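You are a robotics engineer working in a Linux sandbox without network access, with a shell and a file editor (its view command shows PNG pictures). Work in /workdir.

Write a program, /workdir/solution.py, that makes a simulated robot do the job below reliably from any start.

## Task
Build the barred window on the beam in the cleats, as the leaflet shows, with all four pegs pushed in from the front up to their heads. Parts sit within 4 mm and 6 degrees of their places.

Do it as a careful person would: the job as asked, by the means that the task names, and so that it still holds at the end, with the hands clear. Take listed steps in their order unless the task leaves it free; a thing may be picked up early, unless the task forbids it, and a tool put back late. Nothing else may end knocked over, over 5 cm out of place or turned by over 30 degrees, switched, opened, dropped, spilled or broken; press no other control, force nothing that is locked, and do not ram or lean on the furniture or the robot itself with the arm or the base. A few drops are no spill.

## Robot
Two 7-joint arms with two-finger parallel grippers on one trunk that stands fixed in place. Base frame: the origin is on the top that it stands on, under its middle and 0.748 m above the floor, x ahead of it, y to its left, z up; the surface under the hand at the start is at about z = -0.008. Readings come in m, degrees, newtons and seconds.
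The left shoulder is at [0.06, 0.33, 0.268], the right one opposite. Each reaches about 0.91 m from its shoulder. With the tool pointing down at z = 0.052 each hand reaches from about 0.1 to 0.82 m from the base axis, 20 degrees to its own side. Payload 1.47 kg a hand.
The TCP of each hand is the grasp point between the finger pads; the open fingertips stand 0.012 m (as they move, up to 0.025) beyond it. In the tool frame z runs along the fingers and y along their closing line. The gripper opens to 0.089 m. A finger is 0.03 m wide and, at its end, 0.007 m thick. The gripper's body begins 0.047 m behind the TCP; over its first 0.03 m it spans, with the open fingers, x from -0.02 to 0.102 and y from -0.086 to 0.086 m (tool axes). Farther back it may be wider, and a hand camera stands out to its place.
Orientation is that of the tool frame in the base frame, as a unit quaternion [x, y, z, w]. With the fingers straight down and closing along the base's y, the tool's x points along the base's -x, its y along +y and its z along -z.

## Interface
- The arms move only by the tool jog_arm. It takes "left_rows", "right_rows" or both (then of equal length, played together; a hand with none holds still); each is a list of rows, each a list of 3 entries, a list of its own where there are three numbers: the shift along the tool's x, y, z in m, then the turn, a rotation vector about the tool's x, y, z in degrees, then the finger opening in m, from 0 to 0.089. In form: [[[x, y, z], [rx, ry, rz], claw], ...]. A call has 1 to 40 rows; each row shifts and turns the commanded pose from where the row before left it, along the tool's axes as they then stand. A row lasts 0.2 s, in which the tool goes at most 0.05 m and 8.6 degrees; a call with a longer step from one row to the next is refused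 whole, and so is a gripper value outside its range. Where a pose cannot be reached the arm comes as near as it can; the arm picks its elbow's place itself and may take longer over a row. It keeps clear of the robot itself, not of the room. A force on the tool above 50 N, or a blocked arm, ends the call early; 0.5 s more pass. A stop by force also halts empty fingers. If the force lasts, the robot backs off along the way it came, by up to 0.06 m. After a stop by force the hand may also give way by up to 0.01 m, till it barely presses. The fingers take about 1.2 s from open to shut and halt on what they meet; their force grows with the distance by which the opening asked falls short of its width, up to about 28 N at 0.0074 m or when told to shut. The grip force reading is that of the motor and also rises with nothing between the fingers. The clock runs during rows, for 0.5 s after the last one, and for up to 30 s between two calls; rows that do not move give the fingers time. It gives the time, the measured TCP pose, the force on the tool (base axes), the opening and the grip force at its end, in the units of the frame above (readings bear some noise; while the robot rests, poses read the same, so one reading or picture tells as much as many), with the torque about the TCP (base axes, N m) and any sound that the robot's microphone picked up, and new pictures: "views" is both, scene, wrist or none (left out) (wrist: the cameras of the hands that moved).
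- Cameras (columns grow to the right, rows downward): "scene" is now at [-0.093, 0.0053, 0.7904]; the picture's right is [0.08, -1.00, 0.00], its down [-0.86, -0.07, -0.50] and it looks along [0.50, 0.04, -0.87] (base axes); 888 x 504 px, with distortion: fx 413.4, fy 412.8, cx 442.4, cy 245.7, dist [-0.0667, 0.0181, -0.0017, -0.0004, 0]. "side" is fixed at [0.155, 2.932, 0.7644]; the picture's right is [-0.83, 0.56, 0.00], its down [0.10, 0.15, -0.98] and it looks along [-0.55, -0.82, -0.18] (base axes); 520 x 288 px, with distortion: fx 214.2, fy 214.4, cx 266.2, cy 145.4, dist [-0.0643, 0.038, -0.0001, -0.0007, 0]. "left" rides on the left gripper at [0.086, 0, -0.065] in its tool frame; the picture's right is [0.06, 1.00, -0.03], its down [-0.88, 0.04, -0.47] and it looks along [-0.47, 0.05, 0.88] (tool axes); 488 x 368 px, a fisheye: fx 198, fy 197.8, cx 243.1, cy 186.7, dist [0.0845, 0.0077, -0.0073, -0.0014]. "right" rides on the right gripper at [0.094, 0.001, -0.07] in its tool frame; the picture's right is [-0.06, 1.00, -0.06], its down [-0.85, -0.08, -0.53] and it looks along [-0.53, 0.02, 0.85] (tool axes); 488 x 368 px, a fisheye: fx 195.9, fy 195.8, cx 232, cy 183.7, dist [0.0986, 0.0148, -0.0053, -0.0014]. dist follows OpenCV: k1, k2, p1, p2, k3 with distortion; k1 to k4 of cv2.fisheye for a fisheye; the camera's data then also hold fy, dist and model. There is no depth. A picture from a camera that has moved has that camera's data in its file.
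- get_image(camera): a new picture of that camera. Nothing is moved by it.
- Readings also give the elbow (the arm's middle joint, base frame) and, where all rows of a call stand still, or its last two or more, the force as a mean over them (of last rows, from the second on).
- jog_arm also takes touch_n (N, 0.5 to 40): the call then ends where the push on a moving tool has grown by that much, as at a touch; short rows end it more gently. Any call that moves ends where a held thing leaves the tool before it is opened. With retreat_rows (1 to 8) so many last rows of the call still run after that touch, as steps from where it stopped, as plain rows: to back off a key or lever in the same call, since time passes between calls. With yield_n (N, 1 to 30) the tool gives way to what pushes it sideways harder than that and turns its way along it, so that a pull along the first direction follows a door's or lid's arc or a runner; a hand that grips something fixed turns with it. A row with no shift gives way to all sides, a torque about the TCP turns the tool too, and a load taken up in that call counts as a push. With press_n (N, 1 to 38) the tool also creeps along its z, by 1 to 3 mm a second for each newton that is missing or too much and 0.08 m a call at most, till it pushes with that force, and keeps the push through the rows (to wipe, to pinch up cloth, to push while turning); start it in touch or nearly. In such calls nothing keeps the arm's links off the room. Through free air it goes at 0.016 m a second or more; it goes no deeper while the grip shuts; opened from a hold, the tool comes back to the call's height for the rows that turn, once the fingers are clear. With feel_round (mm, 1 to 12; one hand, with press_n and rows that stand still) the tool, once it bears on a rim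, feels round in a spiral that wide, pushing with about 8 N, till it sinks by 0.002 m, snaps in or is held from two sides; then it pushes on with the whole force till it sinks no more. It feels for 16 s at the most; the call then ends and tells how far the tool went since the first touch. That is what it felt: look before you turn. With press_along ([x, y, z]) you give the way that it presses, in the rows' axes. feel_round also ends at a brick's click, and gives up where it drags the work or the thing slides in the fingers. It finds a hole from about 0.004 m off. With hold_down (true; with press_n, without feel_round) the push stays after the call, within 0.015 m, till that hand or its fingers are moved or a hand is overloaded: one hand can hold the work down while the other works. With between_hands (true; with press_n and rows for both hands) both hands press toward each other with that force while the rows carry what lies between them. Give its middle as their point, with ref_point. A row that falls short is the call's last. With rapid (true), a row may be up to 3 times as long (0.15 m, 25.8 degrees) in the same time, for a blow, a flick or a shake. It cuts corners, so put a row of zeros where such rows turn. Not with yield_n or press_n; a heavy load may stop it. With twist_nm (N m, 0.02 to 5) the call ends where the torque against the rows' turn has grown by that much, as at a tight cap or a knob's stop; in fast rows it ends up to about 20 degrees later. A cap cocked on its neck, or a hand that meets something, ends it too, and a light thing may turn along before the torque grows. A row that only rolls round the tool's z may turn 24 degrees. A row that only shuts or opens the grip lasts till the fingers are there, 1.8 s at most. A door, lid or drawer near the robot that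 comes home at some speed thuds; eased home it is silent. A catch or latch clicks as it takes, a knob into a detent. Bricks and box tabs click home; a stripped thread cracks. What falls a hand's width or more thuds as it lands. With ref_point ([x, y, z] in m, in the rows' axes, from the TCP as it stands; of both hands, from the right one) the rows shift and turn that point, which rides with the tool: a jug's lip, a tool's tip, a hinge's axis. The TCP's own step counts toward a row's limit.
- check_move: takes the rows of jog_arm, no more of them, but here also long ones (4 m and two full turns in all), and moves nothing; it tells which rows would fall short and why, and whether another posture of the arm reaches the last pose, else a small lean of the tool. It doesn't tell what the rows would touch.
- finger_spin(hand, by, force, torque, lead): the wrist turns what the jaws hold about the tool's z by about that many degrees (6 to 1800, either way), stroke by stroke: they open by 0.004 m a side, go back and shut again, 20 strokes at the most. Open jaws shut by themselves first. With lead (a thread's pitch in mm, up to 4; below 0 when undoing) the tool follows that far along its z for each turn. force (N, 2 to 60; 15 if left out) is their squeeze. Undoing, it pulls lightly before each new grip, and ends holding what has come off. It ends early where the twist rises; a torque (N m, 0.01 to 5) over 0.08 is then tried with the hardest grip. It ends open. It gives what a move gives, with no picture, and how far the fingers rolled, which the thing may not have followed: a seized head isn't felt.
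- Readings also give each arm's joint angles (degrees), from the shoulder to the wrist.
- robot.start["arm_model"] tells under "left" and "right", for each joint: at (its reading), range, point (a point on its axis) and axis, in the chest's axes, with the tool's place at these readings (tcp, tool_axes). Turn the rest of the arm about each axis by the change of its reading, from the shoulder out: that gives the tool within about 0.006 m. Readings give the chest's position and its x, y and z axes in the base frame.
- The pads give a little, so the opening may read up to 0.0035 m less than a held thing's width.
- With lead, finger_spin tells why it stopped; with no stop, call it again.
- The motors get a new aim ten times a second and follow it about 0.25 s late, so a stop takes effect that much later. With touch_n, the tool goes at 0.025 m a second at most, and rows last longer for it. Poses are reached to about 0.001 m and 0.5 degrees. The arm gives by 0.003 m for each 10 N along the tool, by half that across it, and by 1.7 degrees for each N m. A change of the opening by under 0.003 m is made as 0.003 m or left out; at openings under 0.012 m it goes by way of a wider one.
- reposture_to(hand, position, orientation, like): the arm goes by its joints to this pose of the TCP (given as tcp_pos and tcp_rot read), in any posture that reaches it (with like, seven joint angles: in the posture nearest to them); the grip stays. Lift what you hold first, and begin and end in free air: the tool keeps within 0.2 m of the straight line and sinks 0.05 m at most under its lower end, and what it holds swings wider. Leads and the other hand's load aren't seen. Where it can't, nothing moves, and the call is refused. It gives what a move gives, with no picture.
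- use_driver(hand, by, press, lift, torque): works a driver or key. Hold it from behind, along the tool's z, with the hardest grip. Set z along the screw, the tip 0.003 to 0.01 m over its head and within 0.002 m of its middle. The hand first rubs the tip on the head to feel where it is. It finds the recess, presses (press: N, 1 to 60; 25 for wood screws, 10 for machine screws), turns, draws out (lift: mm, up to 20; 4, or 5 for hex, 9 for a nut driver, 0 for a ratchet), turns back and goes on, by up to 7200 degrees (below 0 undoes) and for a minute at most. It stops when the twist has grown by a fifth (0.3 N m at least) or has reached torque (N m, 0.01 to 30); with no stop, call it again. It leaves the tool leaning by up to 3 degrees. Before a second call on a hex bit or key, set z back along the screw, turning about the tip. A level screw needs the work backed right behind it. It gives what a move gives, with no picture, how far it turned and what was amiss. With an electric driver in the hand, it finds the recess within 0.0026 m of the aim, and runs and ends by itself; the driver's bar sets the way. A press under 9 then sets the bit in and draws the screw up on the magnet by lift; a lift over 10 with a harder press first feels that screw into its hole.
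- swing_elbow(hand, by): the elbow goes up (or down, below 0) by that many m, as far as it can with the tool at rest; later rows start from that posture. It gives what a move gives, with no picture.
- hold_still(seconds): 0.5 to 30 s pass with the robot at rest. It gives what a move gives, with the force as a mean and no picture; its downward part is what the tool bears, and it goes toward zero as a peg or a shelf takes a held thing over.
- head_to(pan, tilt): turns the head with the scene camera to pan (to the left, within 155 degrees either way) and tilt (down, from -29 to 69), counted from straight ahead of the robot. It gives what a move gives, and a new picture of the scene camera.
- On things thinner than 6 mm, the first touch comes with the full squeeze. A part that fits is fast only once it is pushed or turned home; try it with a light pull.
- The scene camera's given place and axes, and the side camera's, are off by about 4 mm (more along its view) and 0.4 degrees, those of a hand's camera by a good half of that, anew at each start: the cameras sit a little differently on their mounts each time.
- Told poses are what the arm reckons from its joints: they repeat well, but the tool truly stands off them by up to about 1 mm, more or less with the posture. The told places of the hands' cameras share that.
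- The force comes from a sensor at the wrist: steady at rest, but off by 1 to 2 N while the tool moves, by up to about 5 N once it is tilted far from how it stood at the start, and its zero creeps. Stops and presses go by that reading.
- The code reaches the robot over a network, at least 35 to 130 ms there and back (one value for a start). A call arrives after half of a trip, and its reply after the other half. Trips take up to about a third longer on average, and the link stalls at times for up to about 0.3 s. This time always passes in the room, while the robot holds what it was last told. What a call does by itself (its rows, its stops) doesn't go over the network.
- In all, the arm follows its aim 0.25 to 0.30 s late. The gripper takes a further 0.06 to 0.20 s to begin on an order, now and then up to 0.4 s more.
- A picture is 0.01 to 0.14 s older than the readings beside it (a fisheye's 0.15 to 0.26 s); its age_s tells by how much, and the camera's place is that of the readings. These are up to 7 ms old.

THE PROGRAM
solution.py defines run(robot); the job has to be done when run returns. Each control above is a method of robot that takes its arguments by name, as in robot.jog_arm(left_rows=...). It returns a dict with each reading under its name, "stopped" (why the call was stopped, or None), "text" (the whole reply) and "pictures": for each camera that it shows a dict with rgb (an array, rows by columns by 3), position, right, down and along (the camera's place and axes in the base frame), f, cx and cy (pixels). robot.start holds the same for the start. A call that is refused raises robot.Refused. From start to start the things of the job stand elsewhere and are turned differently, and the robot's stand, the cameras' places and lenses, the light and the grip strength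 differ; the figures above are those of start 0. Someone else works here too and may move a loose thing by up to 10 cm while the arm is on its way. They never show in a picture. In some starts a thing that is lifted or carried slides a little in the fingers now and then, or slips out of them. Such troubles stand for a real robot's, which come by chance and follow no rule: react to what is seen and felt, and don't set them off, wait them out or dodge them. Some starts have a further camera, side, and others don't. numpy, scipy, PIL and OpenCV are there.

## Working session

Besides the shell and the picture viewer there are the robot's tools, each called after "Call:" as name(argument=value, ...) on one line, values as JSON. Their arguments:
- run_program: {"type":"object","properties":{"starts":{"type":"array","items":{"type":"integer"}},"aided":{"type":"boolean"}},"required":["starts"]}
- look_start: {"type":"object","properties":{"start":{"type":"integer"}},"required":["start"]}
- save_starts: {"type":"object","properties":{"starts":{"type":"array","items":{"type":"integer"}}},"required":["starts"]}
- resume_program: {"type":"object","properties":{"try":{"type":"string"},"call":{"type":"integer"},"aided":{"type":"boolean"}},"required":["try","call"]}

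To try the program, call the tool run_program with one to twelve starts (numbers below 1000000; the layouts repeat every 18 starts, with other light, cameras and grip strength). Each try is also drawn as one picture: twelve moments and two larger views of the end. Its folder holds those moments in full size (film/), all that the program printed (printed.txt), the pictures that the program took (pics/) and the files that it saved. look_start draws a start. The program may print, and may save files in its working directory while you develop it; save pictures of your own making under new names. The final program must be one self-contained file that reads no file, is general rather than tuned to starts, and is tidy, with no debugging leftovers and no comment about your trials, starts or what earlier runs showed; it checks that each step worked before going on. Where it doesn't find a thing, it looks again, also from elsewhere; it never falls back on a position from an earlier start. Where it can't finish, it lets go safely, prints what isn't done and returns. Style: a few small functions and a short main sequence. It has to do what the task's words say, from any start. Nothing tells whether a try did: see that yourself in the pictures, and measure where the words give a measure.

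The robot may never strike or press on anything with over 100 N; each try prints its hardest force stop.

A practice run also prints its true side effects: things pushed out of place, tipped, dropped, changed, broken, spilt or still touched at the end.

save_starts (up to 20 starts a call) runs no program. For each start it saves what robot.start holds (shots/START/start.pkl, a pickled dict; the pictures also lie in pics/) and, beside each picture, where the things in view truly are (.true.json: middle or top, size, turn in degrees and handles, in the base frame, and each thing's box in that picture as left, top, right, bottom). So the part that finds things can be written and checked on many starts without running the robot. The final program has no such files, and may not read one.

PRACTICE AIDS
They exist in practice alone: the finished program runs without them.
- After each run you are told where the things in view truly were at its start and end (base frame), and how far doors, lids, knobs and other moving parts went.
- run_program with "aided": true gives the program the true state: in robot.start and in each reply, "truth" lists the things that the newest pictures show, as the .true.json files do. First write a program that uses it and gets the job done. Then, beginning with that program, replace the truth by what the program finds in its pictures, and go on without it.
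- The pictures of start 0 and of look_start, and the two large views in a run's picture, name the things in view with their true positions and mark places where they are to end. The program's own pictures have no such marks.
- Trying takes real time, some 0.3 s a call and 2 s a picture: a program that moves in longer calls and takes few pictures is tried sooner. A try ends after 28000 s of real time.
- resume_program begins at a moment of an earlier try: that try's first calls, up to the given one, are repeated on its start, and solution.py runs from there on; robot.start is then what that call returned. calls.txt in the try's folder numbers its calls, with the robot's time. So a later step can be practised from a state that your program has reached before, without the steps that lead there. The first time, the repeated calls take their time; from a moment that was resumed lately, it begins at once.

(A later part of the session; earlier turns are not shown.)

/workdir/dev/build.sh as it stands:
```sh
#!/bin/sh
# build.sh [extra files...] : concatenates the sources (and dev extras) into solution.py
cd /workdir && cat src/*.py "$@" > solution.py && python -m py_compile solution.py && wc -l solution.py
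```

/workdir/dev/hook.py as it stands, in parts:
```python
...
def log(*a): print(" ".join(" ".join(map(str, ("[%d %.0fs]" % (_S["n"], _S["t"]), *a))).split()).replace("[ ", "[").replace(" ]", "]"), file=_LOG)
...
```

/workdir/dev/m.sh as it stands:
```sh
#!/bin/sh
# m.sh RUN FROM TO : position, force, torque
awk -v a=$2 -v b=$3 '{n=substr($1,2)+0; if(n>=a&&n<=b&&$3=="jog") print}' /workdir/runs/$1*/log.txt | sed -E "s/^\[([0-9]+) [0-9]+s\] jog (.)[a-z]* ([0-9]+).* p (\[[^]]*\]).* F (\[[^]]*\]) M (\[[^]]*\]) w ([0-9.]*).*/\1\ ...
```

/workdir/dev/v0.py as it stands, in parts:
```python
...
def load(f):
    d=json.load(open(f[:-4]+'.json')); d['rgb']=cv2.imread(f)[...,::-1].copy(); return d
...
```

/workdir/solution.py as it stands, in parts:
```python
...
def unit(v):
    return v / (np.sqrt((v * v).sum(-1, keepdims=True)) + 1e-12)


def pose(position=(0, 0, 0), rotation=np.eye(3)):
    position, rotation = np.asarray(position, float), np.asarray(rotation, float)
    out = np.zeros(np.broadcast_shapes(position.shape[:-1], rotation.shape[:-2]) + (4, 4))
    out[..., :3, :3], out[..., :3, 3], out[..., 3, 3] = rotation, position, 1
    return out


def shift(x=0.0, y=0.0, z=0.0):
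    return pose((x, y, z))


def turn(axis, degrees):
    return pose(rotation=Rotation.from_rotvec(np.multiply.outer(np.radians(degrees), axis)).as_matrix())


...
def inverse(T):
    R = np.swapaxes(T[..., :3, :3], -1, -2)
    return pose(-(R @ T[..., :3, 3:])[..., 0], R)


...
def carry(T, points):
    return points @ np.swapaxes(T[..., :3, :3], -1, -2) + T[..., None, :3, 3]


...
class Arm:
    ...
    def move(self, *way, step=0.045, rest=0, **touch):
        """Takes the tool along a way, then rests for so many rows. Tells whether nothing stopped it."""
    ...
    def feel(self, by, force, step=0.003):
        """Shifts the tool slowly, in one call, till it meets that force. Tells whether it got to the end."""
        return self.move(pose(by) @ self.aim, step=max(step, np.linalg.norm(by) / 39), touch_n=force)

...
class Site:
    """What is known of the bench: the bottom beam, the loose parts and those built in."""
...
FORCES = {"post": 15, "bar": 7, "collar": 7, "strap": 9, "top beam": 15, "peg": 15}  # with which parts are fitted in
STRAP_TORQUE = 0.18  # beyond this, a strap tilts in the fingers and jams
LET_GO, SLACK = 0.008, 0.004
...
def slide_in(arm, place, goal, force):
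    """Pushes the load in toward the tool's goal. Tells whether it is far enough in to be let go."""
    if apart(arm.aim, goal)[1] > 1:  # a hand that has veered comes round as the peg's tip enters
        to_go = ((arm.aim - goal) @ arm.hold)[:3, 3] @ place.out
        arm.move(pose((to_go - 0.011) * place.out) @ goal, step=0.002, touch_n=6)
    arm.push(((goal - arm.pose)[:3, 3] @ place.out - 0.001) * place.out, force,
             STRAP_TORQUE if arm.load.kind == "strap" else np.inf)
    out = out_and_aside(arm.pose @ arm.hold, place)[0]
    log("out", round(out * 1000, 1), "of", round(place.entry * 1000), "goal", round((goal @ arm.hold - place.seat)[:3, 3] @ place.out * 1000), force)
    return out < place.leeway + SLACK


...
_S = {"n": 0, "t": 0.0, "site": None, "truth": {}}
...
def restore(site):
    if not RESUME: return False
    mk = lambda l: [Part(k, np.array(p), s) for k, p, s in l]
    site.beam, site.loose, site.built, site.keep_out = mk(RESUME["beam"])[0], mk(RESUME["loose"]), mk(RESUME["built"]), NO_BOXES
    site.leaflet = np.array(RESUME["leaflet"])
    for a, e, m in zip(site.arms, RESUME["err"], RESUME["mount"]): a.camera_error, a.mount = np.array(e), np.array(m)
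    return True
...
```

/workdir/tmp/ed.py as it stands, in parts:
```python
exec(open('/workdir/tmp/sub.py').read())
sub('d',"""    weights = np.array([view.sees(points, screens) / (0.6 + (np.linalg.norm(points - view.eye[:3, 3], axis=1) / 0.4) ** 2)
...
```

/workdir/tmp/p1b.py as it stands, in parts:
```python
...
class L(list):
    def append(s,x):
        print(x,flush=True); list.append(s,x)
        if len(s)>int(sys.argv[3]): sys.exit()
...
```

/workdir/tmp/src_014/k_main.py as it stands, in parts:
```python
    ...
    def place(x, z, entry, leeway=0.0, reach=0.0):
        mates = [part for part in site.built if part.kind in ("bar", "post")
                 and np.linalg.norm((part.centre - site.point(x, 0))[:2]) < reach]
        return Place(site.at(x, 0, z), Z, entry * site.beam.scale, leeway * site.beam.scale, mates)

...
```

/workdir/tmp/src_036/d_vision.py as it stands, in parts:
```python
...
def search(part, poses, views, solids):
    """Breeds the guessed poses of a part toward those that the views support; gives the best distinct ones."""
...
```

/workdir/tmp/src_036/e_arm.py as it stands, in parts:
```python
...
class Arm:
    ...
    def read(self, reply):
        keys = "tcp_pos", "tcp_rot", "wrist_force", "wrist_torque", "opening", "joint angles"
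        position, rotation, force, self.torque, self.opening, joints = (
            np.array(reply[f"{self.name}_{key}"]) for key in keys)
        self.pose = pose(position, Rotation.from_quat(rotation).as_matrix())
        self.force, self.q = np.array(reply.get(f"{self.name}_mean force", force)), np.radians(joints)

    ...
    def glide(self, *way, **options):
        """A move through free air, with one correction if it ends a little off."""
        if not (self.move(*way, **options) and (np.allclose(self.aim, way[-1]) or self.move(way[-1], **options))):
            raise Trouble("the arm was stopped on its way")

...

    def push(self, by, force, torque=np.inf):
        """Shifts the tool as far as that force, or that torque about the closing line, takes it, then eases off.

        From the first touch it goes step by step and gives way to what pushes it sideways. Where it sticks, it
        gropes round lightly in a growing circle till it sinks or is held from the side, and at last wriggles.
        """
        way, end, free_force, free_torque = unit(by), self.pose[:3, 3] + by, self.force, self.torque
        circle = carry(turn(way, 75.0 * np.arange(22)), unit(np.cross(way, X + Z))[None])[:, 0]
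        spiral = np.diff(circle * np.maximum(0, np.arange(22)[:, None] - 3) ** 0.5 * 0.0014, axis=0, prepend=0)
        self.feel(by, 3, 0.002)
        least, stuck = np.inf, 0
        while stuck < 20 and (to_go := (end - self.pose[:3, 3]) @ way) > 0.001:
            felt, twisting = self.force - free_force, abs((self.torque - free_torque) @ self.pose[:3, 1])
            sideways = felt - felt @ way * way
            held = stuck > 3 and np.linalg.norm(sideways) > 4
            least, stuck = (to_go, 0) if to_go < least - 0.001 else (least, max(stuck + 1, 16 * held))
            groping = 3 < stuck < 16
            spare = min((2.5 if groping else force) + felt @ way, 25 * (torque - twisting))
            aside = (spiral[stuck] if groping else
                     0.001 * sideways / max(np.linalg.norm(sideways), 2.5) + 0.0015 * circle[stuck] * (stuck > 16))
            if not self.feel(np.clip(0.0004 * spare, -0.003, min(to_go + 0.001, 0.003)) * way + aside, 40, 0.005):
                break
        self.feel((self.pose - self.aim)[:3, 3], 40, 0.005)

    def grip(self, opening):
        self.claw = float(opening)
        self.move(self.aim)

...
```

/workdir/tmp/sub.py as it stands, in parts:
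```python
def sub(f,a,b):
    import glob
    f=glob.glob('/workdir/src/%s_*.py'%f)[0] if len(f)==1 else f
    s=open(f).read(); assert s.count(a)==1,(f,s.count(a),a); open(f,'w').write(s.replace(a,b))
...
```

View /workdir/tmp/m.png

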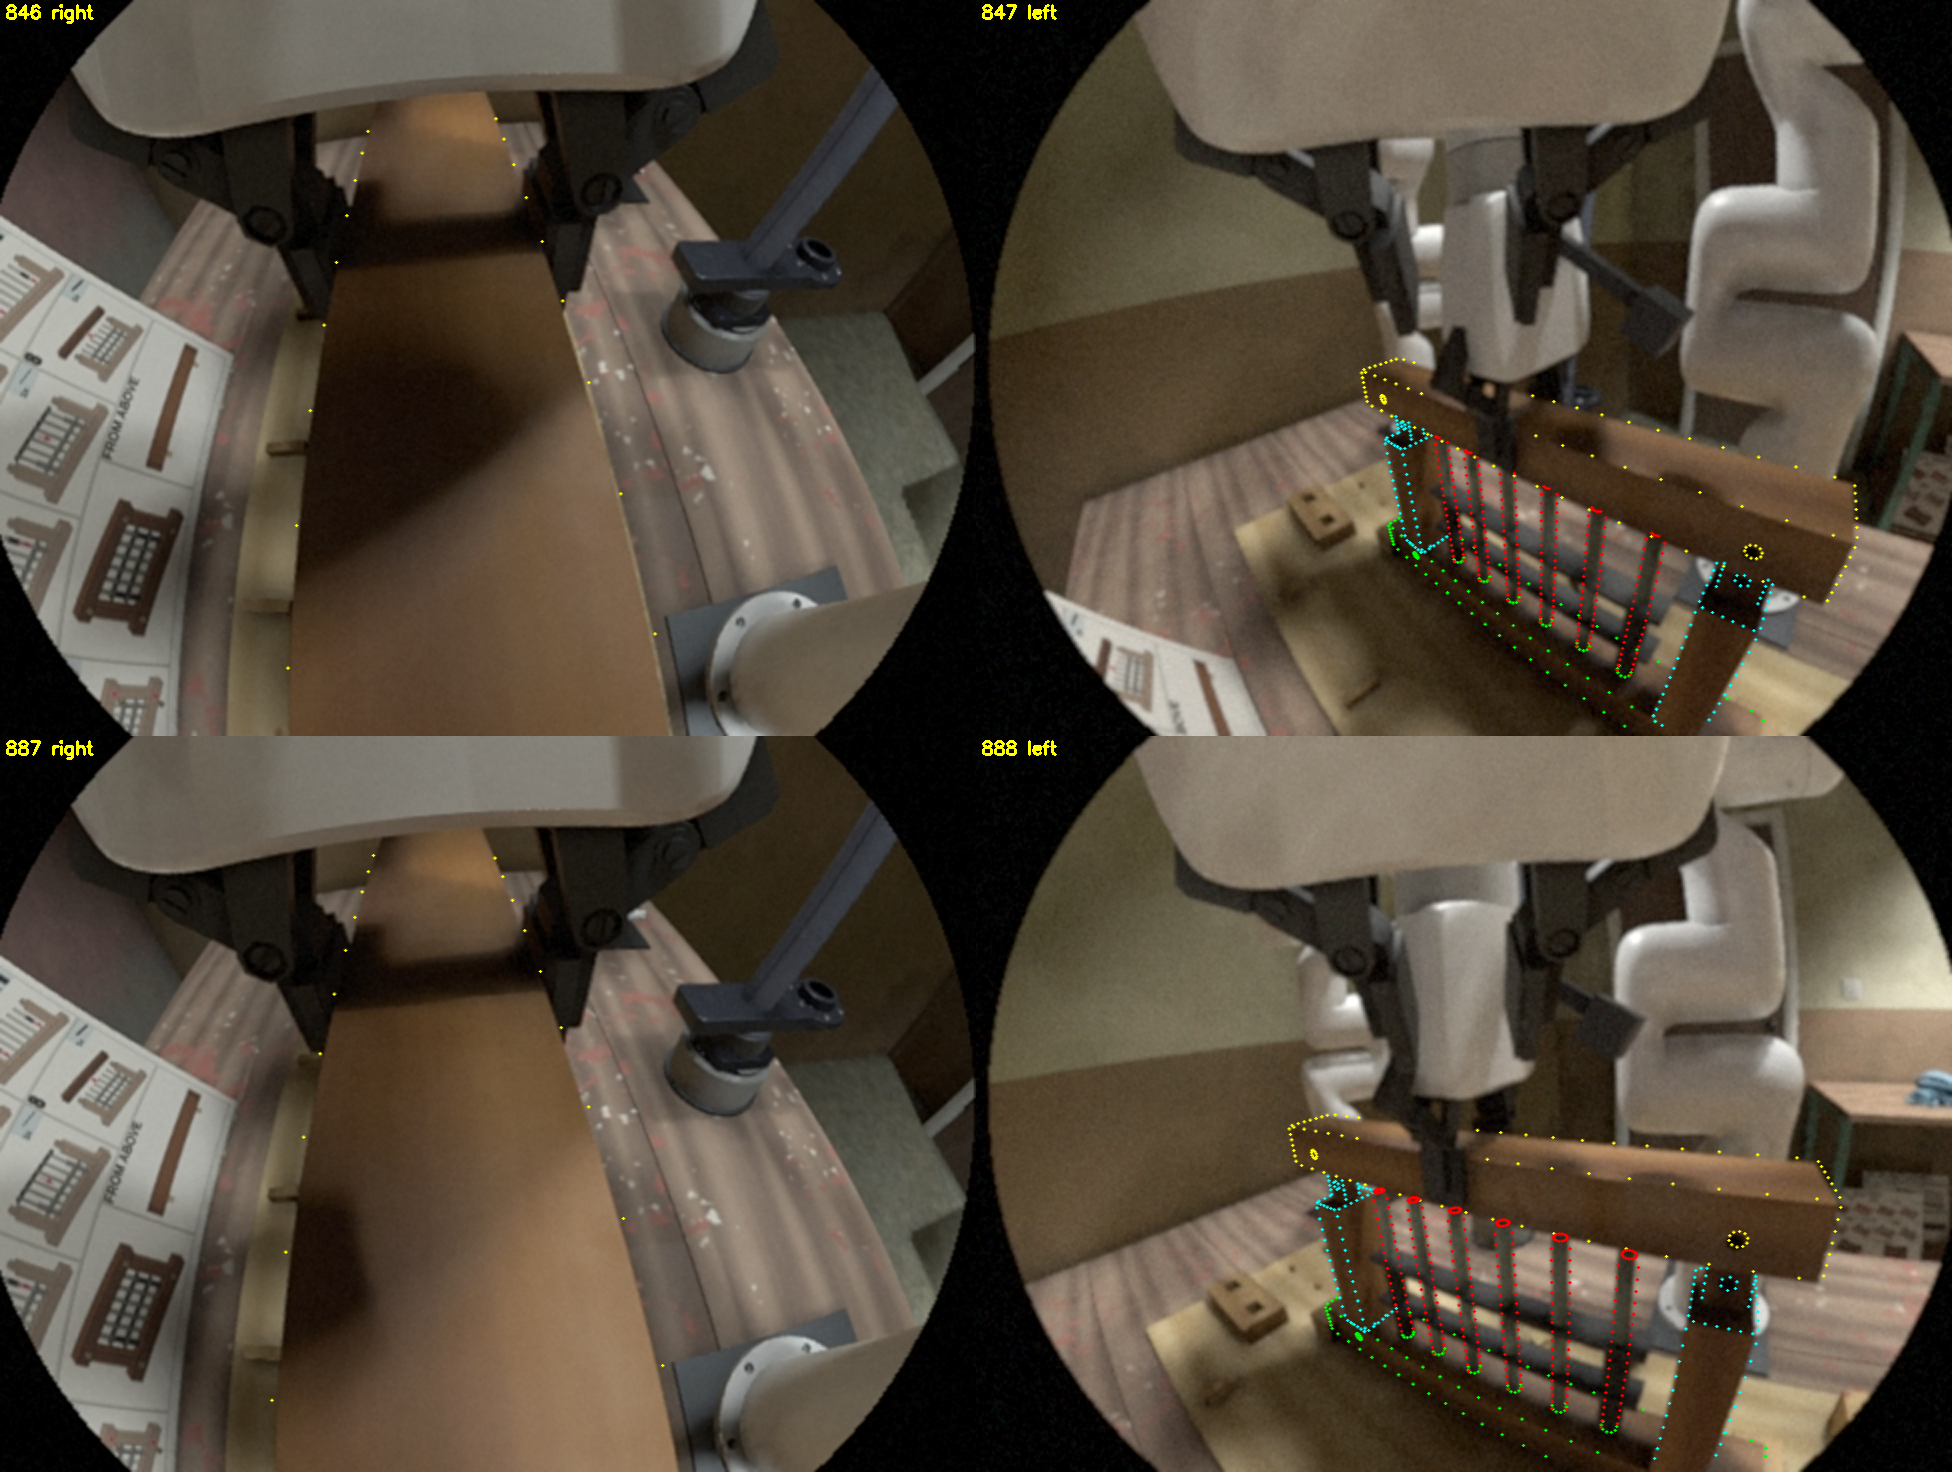

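```bash
cd /workdir && cat dev/resume.sh; cat tmp/lim.py; ls runs/036_start109/state* | tail -3; sed -n 845,852p runs/036_start109/calls.txt | cut -c1-200; ls shots | head -3; python -c "
import json;d=json.load(open('/workdir/shots/0/'+sorted(__import__('os').listdir('/workdir/shots/0'))[0]+'/000_left.true.json'));print(str(d)[:900])"
```

```text
#!/bin/sh
# resume.sh RUN CALL [extra files] : builds solution.py with the state saved at that call
cd /workdir; R=$1; N=$2; shift; shift
python -c "
import pickle,glob,json,pprint
d=pickle.load(open(glob.glob('runs/$R*/state_%04d.pkl'%$N)[0],'rb')); d['n']=$N
print('\nRESUME =',pprint.pformat(json.loads(json.dumps(d,default=lambda a:a.tolist())),width=200,compact=True))" > tmp/state.py && dev/build.sh "$@" tmp/state.py dev/hook.py && (cd tmp; python ../solution.py)
LIMIT=500
runs/036_start109/state_0728.pkl
runs/036_start109/state_0770.pkl
runs/036_start109/state_0816.pkl
845 1223.7 s jog_arm
846 1223.8 s get_image
847 1223.8 s get_image
848 1226.2 s jog_arm
849 1228.8 s jog_arm
850 1229.6 s jog_arm
851 1230.4 s jog_arm
852 1231.1 s jog_arm
0
1
10
{'time_s': 0.0, 'things': [{'name': 'teak window post', 'centre': [0.41, -0.361, 0.014], 'size': [0.033, 0.046, 0.195], 'yaw': 97.0, 'tilt': 89, 'foot_top_z': [-0.008, 0.035], 'box': [36, 100, 81, 177]}, {'name': 'teak window post', 'centre': [0.457, -0.246, 0.098], 'size': [0.033, 0.046, 0.195], 'yaw': -16.0, 'tilt': 0, 'foot_top_z': [0.001, 0.196], 'box': [37, 158, 103, 218]}, {'name': 'grey window bar', 'centre': [0.192, 0.405, 0.094], 'size': [0.011, 0.011, 0.178], 'yaw': 6.0, 'tilt': 0, 'foot_top_z': [0.004, 0.183], 'box': [396, 29, 478, 94]}, {'name': 'grey window bar', 'centre': [0.251, 0.413, 0.094], 'size': [0.011, 0.011, 0.178], 'yaw': -21.0, 'tilt': 0, 'foot_top_z': [0.004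, 0.183], 'box': [438, 91, 467, 111]}, {'name': 'grey window bar', 'centre': [0.311, 0.421, 0.094], 'size': [0.011, 0.011, 0.178], 'yaw': -139.0, 'tilt': 0, 'foot_top_z': [0.004, 0.183], 'box': [399, 119, 459
```

```bash
cd /workdir && for r in 036_start116 036_start107 033_start74 036_start101 036_start106 033_start80 029_start53 028_start51; do echo $r $(grep -B100000 -m1 -A0 "sight top" runs/$r/log.txt >/dev/null; awk '/sight top beam/{s=1} s&&/touch_n/{print $1; exit}' runs/$r/log.txt); done; dev/m.sh 036_start107 0 9999 | awk '{print}' > tmp/x.txt; grep -n "sight top\|\] out" runs/036_start107/log.txt | tail -14 | cut -c1-260
```

```text
036_start116 [783
036_start107 [828
033_start74 [755
036_start101 [737
036_start106 [691
033_start80 [1169
029_start53 [753
028_start51 [842
750:[668 1301s] out 52.1 of 119 goal 54 9
795:[711 1393s] out 39.0 of 113 goal 41 7
843:[757 1484s] out 77.2 of 113 goal 78 7
881:[790 1551s] out 1.9 of 72 goal 3 9
915:[823 1599s] sight top beam 0.9 [] dhold [4.4 0.7 -0.5] [-0.1 -0.3 0.2] drift [[-0.6 -0.4 0.5] [-0.2 -0.1 -0.] [-0.2 0.8 -0.2] [0. 0.2 -0.1] [0. 0.4 -0.1] [0.1 0.2 -0.1] [0.5 -0.1 -0.3] [0. 0.4 -0.1]]
919:[826 1602s] sight top beam 0.9 [] dhold [-0.4 0.3 -0.4] [-0. 0.1 0.1] drift [[-1.4 -0.4 1.4] [-0.4 -1.2 -0.3] [-0.1 2.9 -0.4] [0.6 2.6 -0.1] [0.7 2.5 -0.3] [-0.4 0. 0.] [0.1 -0.3 -0.] [0.3 1.5 -0.4]]
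938:[844 1621s] out 16.8 of 28 goal 0 15
951:[859 1637s] sight top beam 0.83 [] dhold [1.4 -0.7 -0.5] [-0.2 -2.6 -0.1] drift [[-0.9 -0.3 0.7] [0. -2.6 0.1] [-0. 0.4 -0.1] [-0.3 0. -0.2] [-0.5 0.5 -0.1] [-0.2 0.5 -0.1] [0.3 -0.1 -0.2] [0.4 0.1 -0.4]]
955:[862 1640s] sight top beam 0.92 [] dhold [0.4 0.4 0.3] [-0. -0. -0.] drift [[-0.8 -0.7 0.8] [-0.3 -2.2 -0.] [0.2 1.7 -0.1] [0.1 1.9 -0.2] [0.1 1.6 -0.2] [-0.5 0.1 0.1] [1.1 0.9 -0.6] [0.3 1.2 -0.4]]
980:[886 1667s] out 1.1 of 28 goal 0 16
1055:[959 1765s] out 20.6 of 45 goal 21 15
1509:[1386 2462s] out 25.8 of 45 goal 27 15
1622:[1494 2599s] out 1.7 of 45 goal 3 15
1760:[1628 2763s] out 5.7 of 45 goal 6 15
```

```bash
cd /workdir && cat > tmp/probe_tb.py <<'EOF'

def _run(robot):
    site = Site(robot); restore(site)
    arm = min(site.arms, key=lambda a: abs(a.opening - 0.047)); arm.claw = 0.0
    W = site.beam.pose[:3, :3]
    f0, m0 = arm.force, arm.torque
    arm.feel(-0.03 * Z, 1.5, 0.001)
    top = pose(arm.pose[:3, 3], arm.aim[:3, :3])
    print("touch", (inverse(site.beam.pose) @ top)[:3, 3] * 1000)
    up = shift(z=0.002)
    arm.move(up @ top)
    for dx, dy in [(0, 0), (1.5, 0), (0, 1.5), (-1.5, 0), (0, -1.5), (0, 0), (2, 2), (-2, 2), (-2, -2), (2, -2), (0, 0), (3, 0), (0, 3), (-3, 0), (0, -3), (0, 0)]:
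        at = pose(W @ (dx, dy, 0) / 1000) @ top
        arm.move(up @ at, rest=1); f1, m1 = arm.force - f0, arm.torque - m0
        arm.move(shift(z=-0.002) @ at, step=0.002, rest=1)
        f, m = (arm.force - f0) @ W, (arm.torque - m0) @ W
        print(dx, dy, "up", (f1 @ W).round(1), "z %.1f" % ((arm.pose - top)[2, 3] * 1000), f.round(1), m.round(2), "x %.0f" % (-1000 * m[1] / f[2]))
        arm.move(up @ at)
EOF
dev/resume.sh 036_start109 816; cat tmp/probe_tb.py >> solution.py
```

```text
2080 solution.py
```

Call:
resume_program(try="036_start109", call=848, aided=true)

```text
start 109: the program ran to its end; ended at 1277 s after 53 calls; force stops 0; side effects: win head is still touched; picture: runs/037_start109/film.png
truly, at the start (base frame, m): teak window post middle [0.471, -0.131, 0.022], turned -158.0 degrees; teak window post middle [0.347, -0.284, 0.013], turned -72.0 degrees; grey window bar middle [0.209, 0.535, 0.1], turned 138.0 degrees; grey window bar middle [0.271, 0.536, 0.1], turned 149.0 degrees; grey window bar middle [0.334, 0.537, 0.1], turned -171.0 degrees; grey window bar middle [0.21, 0.468, 0.1], turned 156.0 degrees; grey window bar middle [0.272, 0.469, 0.1], turned -47.0 degrees; grey window bar middle [0.335, 0.47, 0.1], turned 96.0 degrees; black bar collar middle [0.198, -0.049, 0.025], turned 160.0 degrees; black bar collar middle [0.082, -0.033, 0.017], turned 142.0 degrees; black tie strap middle [0.435, 0.317, 0.021], turned 87.0 degrees; black bar collar middle [0.179, -0.242, 0.025], turned 72.0 degrees; black bar collar middle [0.265, -0.187, 0.025], turned 132.0 degrees; black tie strap middle [0.441, 0.024, 0.021], turned -90.0 degrees; teak top beam middle [0.375, 0.17, 0.023], turned 86.0 degrees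; bamboo peg middle [0.202, 0.255, 0.012], turned -102.0 degrees
truly, at the end (base frame, m): teak window post middle [0.28, 0.007, 0.115], turned -89.0 degrees; teak window post middle [0.275, 0.324, 0.115], turned 91.0 degrees; grey window bar middle [0.275, 0.268, 0.114], turned 129.0 degrees; grey window bar middle [0.277, 0.186, 0.114], turned 57.0 degrees; grey window bar middle [0.276, 0.228, 0.114], turned -170.0 degrees; grey window bar middle [0.277, 0.145, 0.114], turned 159.0 degrees; grey window bar middle [0.279, 0.062, 0.114], turned -92.0 degrees; grey window bar middle [0.278, 0.104, 0.114], turned 97.0 degrees; black bar collar middle [0.275, 0.269, 0.064], turned 100.0 degrees; black bar collar middle [0.278, 0.062, 0.112], turned -72.0 degrees; black tie strap middle [0.276, 0.165, 0.136], turned 91.0 degrees; black bar collar middle [0.275, 0.268, 0.112], turned 161.0 degrees; black bar collar middle [0.279, 0.062, 0.064], turned 122.0 degrees; black tie strap middle [0.277, 0.165, 0.088], turned -89.0 degrees; teak top beam middle [0.277, 0.166, 0.235], turned 91.0 degrees; teak bottom beam middle [0.277, 0.166, 0.023], turned -89.0 degrees
touch [  0.3613  -0.0727 239.6133]
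0 0 up [0.  0.  0.2] z -1.6 [ 0.5 -0.2 -0. ] [-0.01  0.02  0.04] x 15631840504107
1.5 0 up [ 0.2 -0.  -0.1] z -2.0 [-0.1 -0.4  0.1] [0.   0.06 0.03] x -600
0 1.5 up [-0.1 -0.6  0.5] z -1.9 [ 0.5 -0.6  0.1] [0.01 0.07 0.01] x -698
-1.5 0 up [ 0.3 -0.   0.5] z -1.8 [ 0.7 -0.4  0.1] [0.   0.04 0.03] x -400
0 -1.5 up [0.1 0.2 0.1] z -1.5 [0.3 0.2 0.2] [0.04 0.02 0.03] x -97
0 0 up [ 0.4 -0.1 -0. ] z -1.5 [ 0.1 -0.4 -0.1] [0.03 0.02 0.04] x 195
2 2 up [ 0.1 -0.2  0.5] z -1.5 [ 0.  -0.3  0.3] [-0.04  0.05  0.01] x -169
-2 2 up [ 0.4 -0.3  0.4] z -1.1 [ 0.7 -0.2 -0.2] [-0.05  0.04  0.  ] x 204
-2 -2 up [ 0.4 -0.   0.2] z 0.6 [1.2 0.7 2.7] [ 0.07  0.1  -0.  ] x -37
2 -2 up [ 0.  -0.1  0.1] z 0.3 [-0.5  0.8  2.4] [ 0.03  0.11 -0.  ] x -46
0 0 up [ 0.3 -0.3  0.2] z -0.6 [ 0.4 -0.2  0.3] [0.   0.02 0.03] x -67
3 0 up [-0.1 -0.1  0.1] z -0.8 [-0.2 -0.4  0. ] [0.   0.01 0.04] x -4855050357677
0 3 up [ 0.  -0.3  0.4] z 0.6 [-0.4 -0.4  2.6] [ 0.01 -0.31  0.05] x 119
-3 0 up [0.5 0.5 0.4] z 0.0 [ 0.3 -0.   1.6] [-0.01 -0.22  0.05] x 137
0 -3 up [0.2 0.5 0.3] z -0.3 [0.6 0.5 0.3] [0.02 0.04 0.01] x -132
0 0 up [ 0.4 -0.3  0.1] z -0.6 [ 0.3 -0.1  0.1] [-0.01  0.03  0.03] x -301
built 14 calls 869 robot 1277s real 115s cpu 0s
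```

```bash
cd /workdir && cat > tmp/probe_tb.py <<'EOF'

def _run(robot):
    site = Site(robot); restore(site)
    arm = min(site.arms, key=lambda a: abs(a.opening - 0.047)); arm.claw = 0.0
    W = site.beam.pose[:3, :3]
    f0, m0 = arm.force, arm.torque
    arm.feel(-0.03 * Z, 3, 0.001)
    top = pose(arm.pose[:3, 3], arm.aim[:3, :3])
    P = lambda: ((inverse(site.beam.pose) @ arm.pose)[:3, 3] * 1000).round(1)
    print("touch", P())
    up = shift(z=0.002)
    arm.move(up @ top)
    for dx, dy in [(0, 0), (1.5, 0), (0, 1.5), (-1.5, 0), (0, -1.5), (0, 0), (2, 2), (-2, 2), (-2, -2), (2, -2), (0, 0), (3, 0), (0, 3), (-3, 0), (0, -3), (0, 0)]:
        at = pose(W @ (dx, dy, 0) / 1000) @ top
        arm.move(up @ at, rest=1); f1, p1 = arm.force - f0, P()
        arm.move(shift(z=-0.0025) @ at, step=0.002, rest=1)
        f, m = (arm.force - f0) @ W, (arm.torque - m0) @ W
        print(dx, dy, "up", p1, (f1 @ W).round(1), P(), f.round(1), m.round(2), "x %.0f" % (-1000 * m[1] / max(f[2], 1)))
        arm.move(up @ at)
EOF
dev/resume.sh 036_start109 816; cat tmp/probe_tb.py >> solution.py
```

```text
2080 solution.py
```

Call:
resume_program(try="036_start109", call=848, aided=true)

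```text
start 109: the program ran to its end; ended at 1279 s after 53 calls; force stops 0; side effects: win head is still touched; picture: runs/038_start109/film.png
truly, at the start (base frame, m): teak window post middle [0.471, -0.131, 0.022], turned -158.0 degrees; teak window post middle [0.347, -0.284, 0.013], turned -72.0 degrees; grey window bar middle [0.209, 0.535, 0.1], turned 138.0 degrees; grey window bar middle [0.271, 0.536, 0.1], turned 149.0 degrees; grey window bar middle [0.334, 0.537, 0.1], turned -171.0 degrees; grey window bar middle [0.21, 0.468, 0.1], turned 156.0 degrees; grey window bar middle [0.272, 0.469, 0.1], turned -47.0 degrees; grey window bar middle [0.335, 0.47, 0.1], turned 96.0 degrees; black bar collar middle [0.198, -0.049, 0.025], turned 160.0 degrees; black bar collar middle [0.082, -0.033, 0.017], turned 142.0 degrees; black tie strap middle [0.435, 0.317, 0.021], turned 87.0 degrees; black bar collar middle [0.179, -0.242, 0.025], turned 72.0 degrees; black bar collar middle [0.265, -0.187, 0.025], turned 132.0 degrees; black tie strap middle [0.441, 0.024, 0.021], turned -90.0 degrees; teak top beam middle [0.375, 0.17, 0.023], turned 86.0 degrees; bamboo peg middle [0.202, 0.255, 0.012], turned -102.0 degrees
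truly, at the end (base frame, m): teak window post middle [0.28, 0.007, 0.115], turned -89.0 degrees; teak window post middle [0.275, 0.324, 0.115], turned 91.0 degrees; grey window bar middle [0.275, 0.269, 0.114], turned 129.0 degrees; grey window bar middle [0.277, 0.186, 0.114], turned 57.0 degrees; grey window bar middle [0.277, 0.228, 0.114], turned -170.0 degrees; grey window bar middle [0.277, 0.145, 0.114], turned 160.0 degrees; grey window bar middle [0.278, 0.062, 0.114], turned -93.0 degrees; grey window bar middle [0.277, 0.103, 0.114], turned 97.0 degrees; black bar collar middle [0.275, 0.269, 0.064], turned 100.0 degrees; black bar collar middle [0.278, 0.063, 0.112], turned -72.0 degrees; black tie strap middle [0.276, 0.166, 0.136], turned 91.0 degrees; black bar collar middle [0.275, 0.269, 0.112], turned 161.0 degrees; black bar collar middle [0.279, 0.063, 0.064], turned 122.0 degrees; black tie strap middle [0.277, 0.166, 0.088], turned -89.0 degrees; teak top beam middle [0.278, 0.165, 0.225], turned 91.0 degrees; bamboo peg middle [0.202, 0.254, 0.012], turned -102.0 degrees
touch [  0.8  -0.2 233. ]
0 0 up [  0.8  -0.3 235. ] [ 0.5 -0.5  0.1] [  1.   -0.5 230.9] [ 0.4 -0.3  0.2] [0.01 0.05 0.01] x -50
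1.5 0 up [  1.7   0.3 235. ] [-0.1 -0.8  0. ] [  1.6  -0.1 231.4] [-0.3 -0.6  0.7] [ 0.    0.07 -0.  ] x -70
0 1.5 up [  0.3   1.1 234.9] [ 0.6 -0.9  0.2] [  0.3   1.4 233.5] [ 0.7 -0.9  4.8] [0.01 0.4  0.02] x -83
-1.5 0 up [  0.2   0.  233.5] [ 0.6 -0.2  4.5] [ -0.7   0.2 233.7] [ 1.4 -0.7 10.3] [-0.05 -0.05 -0.01] x 5
0 -1.5 up [  0.1  -1.1 233.7] [0.7 0.9 8.5] [  0.   -0.9 233.7] [ 1.   0.3 15.3] [-0.09 -0.2  -0.01] x 13
0 0 up [  0.4  -0.7 233.7] [ 0.5 -0.3 12.6] [  0.1  -0.2 233.5] [ 0.7 -0.4 19.1] [-0.1  -0.13 -0.01] x 7
2 2 up [  1.4   1.  233.6] [-0.3 -1.  16.5] [  0.6   1.6 233.4] [ 0.6 -1.7 22.9] [-0.13 -0.02 -0.01] x 1
-2 2 up [  0.2   1.6 233.2] [ 1.6 -1.  20.5] [ -1.    2.1 232.9] [ 2.  -1.1 25.7] [-0.21 -0.04  0.01] x 1
-2 -2 up [  0.1  -0.7 233.2] [ 0.9  0.8 20.3] [ -0.6  -1.  233. ] [ 1.5  0.7 25.8] [-0.2  0.   0. ] x -0
2 -2 up [  3.   -1.4 233. ] [-0.8  0.5 19.2] [  2.4  -1.3 232.8] [-0.1  0.1 24.7] [-0.15  0.03  0.  ] x -1
0 0 up [  1.2  -0.3 232.9] [ 0.1 -0.7 20.1] [  0.8  -0.2 232.9] [ 0.9 -0.9 25.6] [-0.17  0.06 -0.01] x -2
3 0 up [  4.   -0.3 233. ] [-1.5 -0.7 19.3] [  3.6   0.1 233. ] [-0.5 -1.2 24.8] [-0.16  0.    0.  ] x -0
0 3 up [  1.5   2.2 232.8] [-0.2 -1.8 20.3] [  1.    2.9 232.9] [ 0.4 -1.7 25.7] [-0.18 -0.03  0.  ] x 1
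-3 0 up [ -1.2   0.4 233.1] [ 1.8 -0.3 20.1] [ -1.8   0.6 233.1] [ 2.  -0.3 25.6] [-0.23 -0.02  0.02] x 1
0 -3 up [  1.1  -1.9 232.9] [-0.   1.1 19.5] [  0.9  -2.  232.9] [-0.1  0.6 24.9] [-0.14  0.   -0.01] x -0
0 0 up [  1.5   0.  232.9] [ 0.  -0.2 20. ] [  1.1   0.2 232.9] [ 0.4 -0.7 25.4] [-0.18  0.02 -0.01] x -1
built 14 calls 869 robot 1279s real 211s cpu 0s
```

```bash
cd /workdir && dev/m.sh 036_start116 782 822 | cut -c1-120; grep "sight top" runs/036_start116/log.txt | cut -c1-250 | head -4
```

```text
782r [-.1 -2. 256.9] F[-.2 -.2 -4.1] M[.07 -.02 -.]
783r [.3 -1.8 240.1] F[.1 .5 -1.6] M[.06 -.01 -.]
784r [.1 -1.6 240.] F[.1 .8 1.7] M[.05 -.07 -.]
785r [-.5 -1.5 239.6] F[-. .4 5.9] M[.1 -.2 -.03]
786r [-. -1. 239.6] F[-. .2 8.4] M[.13 -.27 -.04]
787r [-.3 -.9 239.5] F[-.2 .4 9.6] M[.13 -.32 -.03]
788r [.2 -.7 239.6] F[-.3 .1 7.2] M[.09 -.21 -.05]
789r [1.9 -1.9 239.6] F[-1.1 .8 3.6] M[.09 -.2 -.]
790r [1.3 -3.6 239.7] F[-1.1 .9 .1] M[.12 -.2 -.04]
791r [-1.4 -2.4 239.7] F[1. .7 -1.5] M[.06 -.13 -.01]
792r [-1.2 .5 239.6] F[.1 -1.2 -2.] M[.01 -.13 -.01]
793r [2.9 .8 239.6] F[-1.9 -.8 -1.9] M[.05 -.08 .02]
794r [3.9 -2.5 239.9] F[-1. .4 -2.] M[.11 -.1 .02]
795r [.7 -4.8 239.8] F[1. 1.2 -2.3] M[.09 .04 -.08]
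796r [-3. -2.2 239.8] F[1.4 . -.2] M[.05 -.08 .01]
797r [-.5 2.8 239.] F[.1 -1.2 -2.8] M[.03 -.11 .03]
798r [-.3 2.3 237.9] F[-.5 -.6 .1] M[-.03 -.33 .05]
799r [.1 1.8 235.8] F[-1.4 -.8 2.3] M[.04 -.38 .03]
800r [-1.4 1.9 235.] F[.3 -.9 6.3] M[-. -.28 .05]
801r [-1.3 1.5 234.9] F[-.8 -.4 7.6] M[-. -.28 .06]
802r [-1.9 1.6 234.6] F[-.3 -.6 8.7] M[-.04 -.29 .07]
803r [-1.9 1.4 234.6] F[.3 -.8 10.2] M[-.01 -.24 .08]
804r [-1.8 1.5 234.8] F[. -.6 10.] M[-.04 -.27 .07]
805r [-2.1 1.4 234.6] F[.4 -.9 11.1] M[-.05 -.24 .06]
806r [-2.2 .8 234.6] F[-1. -.3 11.] M[-. -.23 .04]
807r [-2.1 1.3 234.6] F[-3.1 -.7 6.8] M[-.05 -.11 -.01]
808r [-1.8 -.2 234.5] F[-9.2 1.4 1.9] M[.07 -.12 -.09]
809r [-1.7 -. 234.5] F[-6.5 .6 4.9] M[. -.14 -.07]
810r [-2.6 1.1 234.2] F[.6 -1.1 9.7] M[-.06 -.26 .05]
811r [-2.6 1.2 234.1] F[-1.2 -1. 9.7] M[-.06 -.28 .04]
812r [-2.6 1.6 234.1] F[-2. -1.5 10.7] M[-.11 -.28 .04]
813r [-2.5 .2 234.2] F[-3.8 .3 10.1] M[-.03 -.27 -.05]
814r [-2.5 .2 234.2] F[-3.2 .5 -.7] M[.1 .13 -.05]
815r [.6 -1.9 252.] F[-3.4 .9 -6.5] M[.17 .26 -.1]
816r [.7 -2.4 256.4] F[-3.1 .7 -5.9] M[.12 .17 -.07]
818l [-68.6 -90.5 365.8] F[.6 -.9 .8] M[-.01 .1 .1]
821l [-639.9 -384.3 359.1] F[.3 -.6 .5] M[.04 .02 .04]
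[778 1208s] sight top beam 0.83 [] dhold [1.7 0.4 -0.6] [-0.5 0.2 0.1] drift [[-0.5 -0.3 0.3] [0.6 -1.4 0.3] [-0.4 -0.8 -0.4] [-0.3 -1. -0.3] [-0.6 -0. -0.1] [-0.2 -0.3 -0.] [-0. -0.3 -0.1] [-0.7 -0.9 0.2]]
[781 1211s] sight top beam 0.87 [] dhold [-0.5 0.4 -0.5] [0.2 0.1 -0.] drift [[-0.1 -0.7 -0.] [0.7 -1.4 0.6] [-0.9 -1.2 -0.8] [-0.7 -1. -0.4] [-1.9 -1.8 -0.6] [-0.9 -1.7 -0.2] [-0.5 -1.7 -0.] [-0.8 -1.9 0.2]]
[830 1262s] sight top beam 0.83 [] dhold [1.6 -0.3 0.5] [-0.1 -2.4 0.] drift [[2.9 3.4 -2.1] [0.3 0.8 0.2] [-1. -0.4 -0.7] [-1. -0.8 -0.6] [-1. -0.9 -0.3] [-1.4 -1.4 -0.1] [0.8 3.1 0.1] [-0.9 -0.8 0.3]]
[833 1264s] sight top beam 0.87 [] dhold [-0.1 0.1 -0.1] [0. 0.1 -0.] drift [[0.6 -0.6 -0.6] [0.7 -1.1 0.5] [-0.7 -0.3 -0.5] [-0.3 0.1 -0.1] [-1.2 -1.2 -0.4] [-0.2 0.9 0.1] [-0.2 0.8 0.1] [-0.6 0.7 0.4]]
```

```bash
cd /workdir && cat > tmp/tb2.py <<'EOF'
import sys,glob,re,numpy as np
np.set_printoptions(precision=1,suppress=True,floatmode='fixed',sign=' ')
num=lambda s:np.array([float(x) for x in re.findall(r'-?\d+\.?\d*',s)])
for d in sorted(sum([glob.glob(f'/workdir/runs/{r}_*') for r in sys.argv[1:]],[])):
    try: L=open(d+'/log.txt').read().split('\n')
    except: continue
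    idx=[i for i,l in enumerate(L) if 'sight top beam' in l]
    if not idx: continue
    out=[]; P=[]; zs=[]
    for l in L[idx[0]:]:
        if 'sight top beam' in l: out.append(num(l.split('drift')[1]).reshape(-1,3).mean(0)[:2])
        if ' jog ' in l:
            p=num(re.search(r' p \[(.*?)\]',l).group(1))
            (zs if 'touch_n' in l else P).append(p)
        if '] out ' in l: o=float(l.split('] out ')[1].split()[0]); break
    print(d.split('/')[-1].ljust(13),'first touch %4.1f'%(zs[0][2]-zs[-1][2]+o),'end %4.1f'%o,'drift',out[0],out[-1],'hand',P[0][:2],P[-1][:2],'final',zs[-1][:2])
EOF
python tmp/tb2.py 028 029 033 036
```

```text
028_start50   first touch  9.8 end  0.6 drift [ 0.5  0.0] [ 0.4  0.2] hand [ 0.7 -1.1] [ 0.7 -1.0] final [ 0.4 -2.1]
028_start51   first touch 19.7 end  0.6 drift [-0.4  0.0] [-0.6 -0.7] hand [ 2.9  0.3] [ 2.6 -1.0] final [ 4.3 -0.1]
028_start56   first touch  0.2 end  0.7 drift [-0.5 -0.0] [-0.2 -0.3] hand [-0.3  0.4] [-0.7 -0.4] final [ 0.6 -0.3]
028_start58   first touch  1.5 end  1.7 drift [ 0.2 -1.0] [ 0.0 -0.6] hand [ 1.2 -2.8] [ 1.2 -1.9] final [ 2.1 -2.7]
029_start52   first touch 20.1 end  1.3 drift [-0.5  0.1] [-0.6  0.4] hand [ 0.6 -0.3] [ 0.6 -0.2] final [ 1.8 -1.9]
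029_start53   first touch 18.2 end -0.0 drift [ 1.5  0.3] [ 1.1  1.2] hand [ 0.8 -1.0] [ 0.9  0.5] final [ 2.0 -1.1]
029_start61   first touch  0.8 end  1.2 drift [ 0.3  0.0] [ 0.4 -0.3] hand [-0.3 -0.7] [-0.3 -0.7] final [ 0.9 -1.3]
029_start63   first touch  0.5 end  0.5 drift [ 0.4 -0.2] [ 0.1  0.2] hand [-0.6 -0.1] [-0.5 -0.1] final [ 0.2 -0.4]
029_start68   first touch  0.9 end  0.6 drift [ 0.2  1.0] [ 0.2  0.8] hand [-0.5  1.3] [-0.5  1.3] final [ 0.9  0.1]
029_start73   first touch 24.4 end  1.0 drift [ 0.4  0.3] [ 0.3  0.7] hand [-0.1 -0.2] [-0.5  1.2] final [-0.5 -2.2]
029_start76   first touch  0.4 end  0.5 drift [ 0.3 -0.0] [-0.1 -0.2] hand [-0.0 -0.7] [ 0.1 -0.4] final [ 0.1 -2.1]
033_start54   first touch  1.5 end  1.2 drift [ 0.7 -0.2] [ 0.7 -0.1] hand [-0.8 -0.8] [ 0.4  0.7] final [-0.6 -1.2]
033_start57   first touch  0.2 end  0.6 drift [ 0.5 -0.2] [ 0.3 -0.4] hand [-3.1 -1.1] [-3.1 -1.2] final [-2.0 -1.9]
033_start59   first touch  0.8 end  0.8 drift [ 0.3 -0.2] [ 0.1  0.3] hand [ 1.0 -0.7] [ 1.1 -0.5] final [ 1.5 -0.6]
033_start60   first touch  0.9 end  1.0 drift [-0.2  0.3] [ 0.1  0.4] hand [-1.4 -0.3] [-1.4 -0.2] final [-0.1 -1.3]
033_start64   first touch  0.4 end  0.3 drift [ 0.4  0.0] [ 0.4 -0.0] hand [-0.9 -0.3] [-0.9 -0.2] final [ 0.3 -1.4]
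033_start65   first touch  0.2 end  0.2 drift [ 0.2 -0.3] [-0.2 -0.2] hand [ 0.1 -1.0] [-0.2 -0.5] final [ 0.6 -0.7]
033_start67   first touch  0.2 end -0.1 drift [ 0.4  0.5] [ 0.1  0.3] hand [ 1.4  0.0] [ 1.4  0.3] final [ 1.2  0.2]
033_start74   first touch 18.6 end 18.9 drift [ 0.5  0.5] [ 0.4  0.3] hand [ 4.5  0.5] [ 4.5  0.4] final [ 7.3 -2.0]
033_start79   first touch  0.5 end  0.4 drift [-0.2  0.0] [-0.0  0.2] hand [ 3.0 -0.4] [ 3.2 -0.5] final [ 3.2 -1.1]
033_start80   first touch 21.4 end  1.0 drift [-0.4 -0.5] [-0.4 -1.0] hand [-0.0 -1.4] [-0.0 -1.4] final [ 1.3 -0.9]
033_start84   first touch  0.5 end  0.5 drift [ 0.3  0.4] [ 0.3  0.2] hand [-1.2  0.2] [-0.2  0.1] final [-1.8 -0.5]
033_start91   first touch  1.1 end  1.3 drift [ 0.4 -0.2] [ 0.4 -0.5] hand [ 2.7 -0.4] [ 2.7 -0.4] final [ 2.8 -1.3]
036_start101  first touch 19.8 end  0.7 drift [ 0.0 -0.8] [ 0.0 -0.9] hand [-1.4 -0.8] [-1.4 -0.7] final [-1.3 -0.3]
036_start103  first touch  2.0 end  1.1 drift [-0.3  0.1] [-0.1  0.3] hand [ 0.2 -0.8] [ 0.2 -0.3] final [ 1.2 -2.2]
036_start104  first touch  0.5 end  0.2 drift [ 1.6 -0.9] [ 1.3 -0.8] hand [ 0.4 -2.2] [ 0.2 -2.3] final [-1.0 -1.5]
036_start105  first touch  0.2 end -0.1 drift [ 0.1  0.3] [-0.4 -0.3] hand [ 1.6 -0.8] [ 1.2 -0.9] final [ 1.0 -1.0]
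036_start106  first touch 19.5 end  0.6 drift [-0.6  0.3] [-0.4  0.1] hand [ 1.6 -0.0] [ 1.6  0.1] final [ 2.8 -0.7]
036_start107  first touch 19.3 end 16.8 drift [-0.1  0.2] [-0.1  1.0] hand [-4.2  0.3] [-4.2  1.5] final [-2.3  0.5]
036_start109  first touch 20.2 end 17.2 drift [-0.6 -0.2] [-0.6  0.1] hand [ 1.6  0.0] [ 0.6 -0.2] final [ 2.0  0.0]
036_start110  first touch  0.2 end  0.4 drift [ 0.3  0.2] [ 0.3  0.2] hand [-3.4 -0.4] [-3.3 -0.3] final [-4.0 -0.5]
036_start112  first touch  0.3 end  0.6 drift [ 0.3 -0.1] [-0.0 -0.0] hand [-0.2 -1.4] [-0.2 -1.3] final [ 0.5 -2.2]
036_start115  first touch  0.2 end  0.1 drift [-0.6 -0.2] [-0.3  0.4] hand [ 2.4 -1.0] [ 2.0  0.2] final [ 3.1  1.0]
036_start116  first touch 21.0 end 15.1 drift [-0.3 -0.6] [-0.6 -1.4] hand [ 0.6 -1.2] [-0.1 -2.0] final [-2.5  0.2]
036_start117  first touch  1.2 end  1.3 drift [-0.1  0.2] [-0.0  0.4] hand [ 0.6  0.5] [-0.2  0.9] final [ 1.4 -0.9]
```

```bash
cd /workdir && python - <<'EOF'
exec(open('/workdir/tmp/sub.py').read())
s=open('src/e_arm.py').read()
a=s.index('    def push(self'); b=s.index('    def grip(self')
new='''    def hop(self, spot, way):
        """Lifts the tool off what it has met along a way, and sets it on lightly at a spot beside that."""
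        there = pose(spot, self.aim[:3, :3])
        off = pose(((spot - self.aim[:3, 3]) @ way - 0.0025) * way) @ self.aim
        return self.move(off, off, pose(-0.0025 * way) @ there, pose(0.0015 * way) @ there, step=0.005, touch_n=40)

    def push(self, by, force, torque=np.inf):
        """Shifts the tool as far as that force, or that torque about the closing line, takes it, then eases off.

        From the first touch it goes step by step and gives way to what pushes it sideways. Where it sticks, it
        hops round in a growing circle till it sinks or is held from the side, and at last wriggles.
        """
        way, end, free_force, free_torque = unit(by), self.pose[:3, 3] + by, self.force, self.torque
        circle = carry(turn(way, 137.5 * np.arange(26)), unit(np.cross(way, X + Z))[None])[:, 0]
        self.feel(by, 3, 0.002)
        spot, stuck, going = self.pose[:3, 3], 0, True
        while going and (to_go := (end - self.pose[:3, 3]) @ way) > 0.001 and stuck < (24 if to_go > 0.003 else 4):
            felt, twisting = self.force - free_force, abs((self.torque - free_torque) @ self.pose[:3, 1])
            sideways, sunk = felt - felt @ way * way, (self.pose[:3, 3] - spot) @ way > 0.001
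            held = stuck > 4 and np.linalg.norm(sideways) > 4
            spot, stuck = (self.pose[:3, 3], 1) if sunk else (spot, max(stuck + 1, 20 * held))
            groping = 4 < stuck < 20
            spare = min((3.5 if groping else force) + felt @ way, 25 * (torque - twisting))
            if groping and spare < 2:
                going = self.hop(spot + 0.0006 * (stuck - 4) ** 0.75 * circle[stuck], way)
            else:
                aside = 0.001 * sideways / max(np.linalg.norm(sideways), 2.5) + 0.002 * circle[stuck] * (stuck > 20)
                going = self.feel(np.clip(0.0004 * spare, -0.003, min(to_go + 0.001, 0.003)) * way + aside, 40, 0.005)
        self.feel((self.pose - self.aim)[:3, 3], 40, 0.005)

'''
open('src/e_arm.py','w').write(s[:a]+new+s[b:])
sub('h_plan','STRAP_TORQUE = 0.18  # beyond this, a strap tilts in the fingers and jams','TORQUES = {"strap": 0.18, "top beam": 0.25}  # beyond these, long parts tilt in the fingers and jam')
sub('i_work','''    arm.push(((goal - arm.pose)[:3, 3] @ place.out - 0.001) * place.out, force,
             STRAP_TORQUE if arm.load.kind == "strap" else np.inf)''','''    arm.push(((goal - arm.pose)[:3, 3] @ place.out - 0.001) * place.out, force, TORQUES.get(arm.load.kind, np.inf))''')
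EOF
cat > tmp/probe_tb.py <<'EOF'

def _run(robot):
    site = Site(robot); restore(site)
    arm = min(site.arms, key=lambda a: abs(a.opening - 0.047)); arm.claw = 0.0
    W = site.beam.pose[:3, :3]
    home = shift(z=-0.004) @ arm.aim; f0 = arm.force; m0 = arm.torque
    rng = np.random.default_rng(1)
    for k in range(TRIALS):
        d = rng.normal(0, 1.2, 3) * (1, 1, 0) * (k > 0)
        arm.glide(pose(W @ d / 1000) @ home, rest=1)
        n = _S["n"]; _S["tp"] = _S["t"]
        log("TRIAL", k, d.round(1))
        arm.push(-0.021 * Z, 15, 0.25)
        out = 33 + 1000 * (arm.pose - home)[2, 3]
        n = _S["n"] - n
        arm.glide(shift(z=(home - arm.aim)[2, 3]) @ arm.aim, step=0.004, rest=1)
        print(k, d.round(1)[:2], "calls", n, "out %.1f" % out, "after", (arm.force - f0).round(1)[2], ((arm.torque - m0) @ W).round(2)[1])
        if abs(((arm.torque - m0) @ W)[1]) > 0.12: break
EOF
dev/resume.sh 036_start109 816; (echo TRIALS=14; cat tmp/probe_tb.py) >> solution.py
```

```text
2086 solution.pyTraceback (most recent call last):
  File "<stdin>", line 36, in <module>
  File "<string>", line 4, in sub
FileNotFoundError: [Errno 2] No such file or directory: 'h_plan'
```

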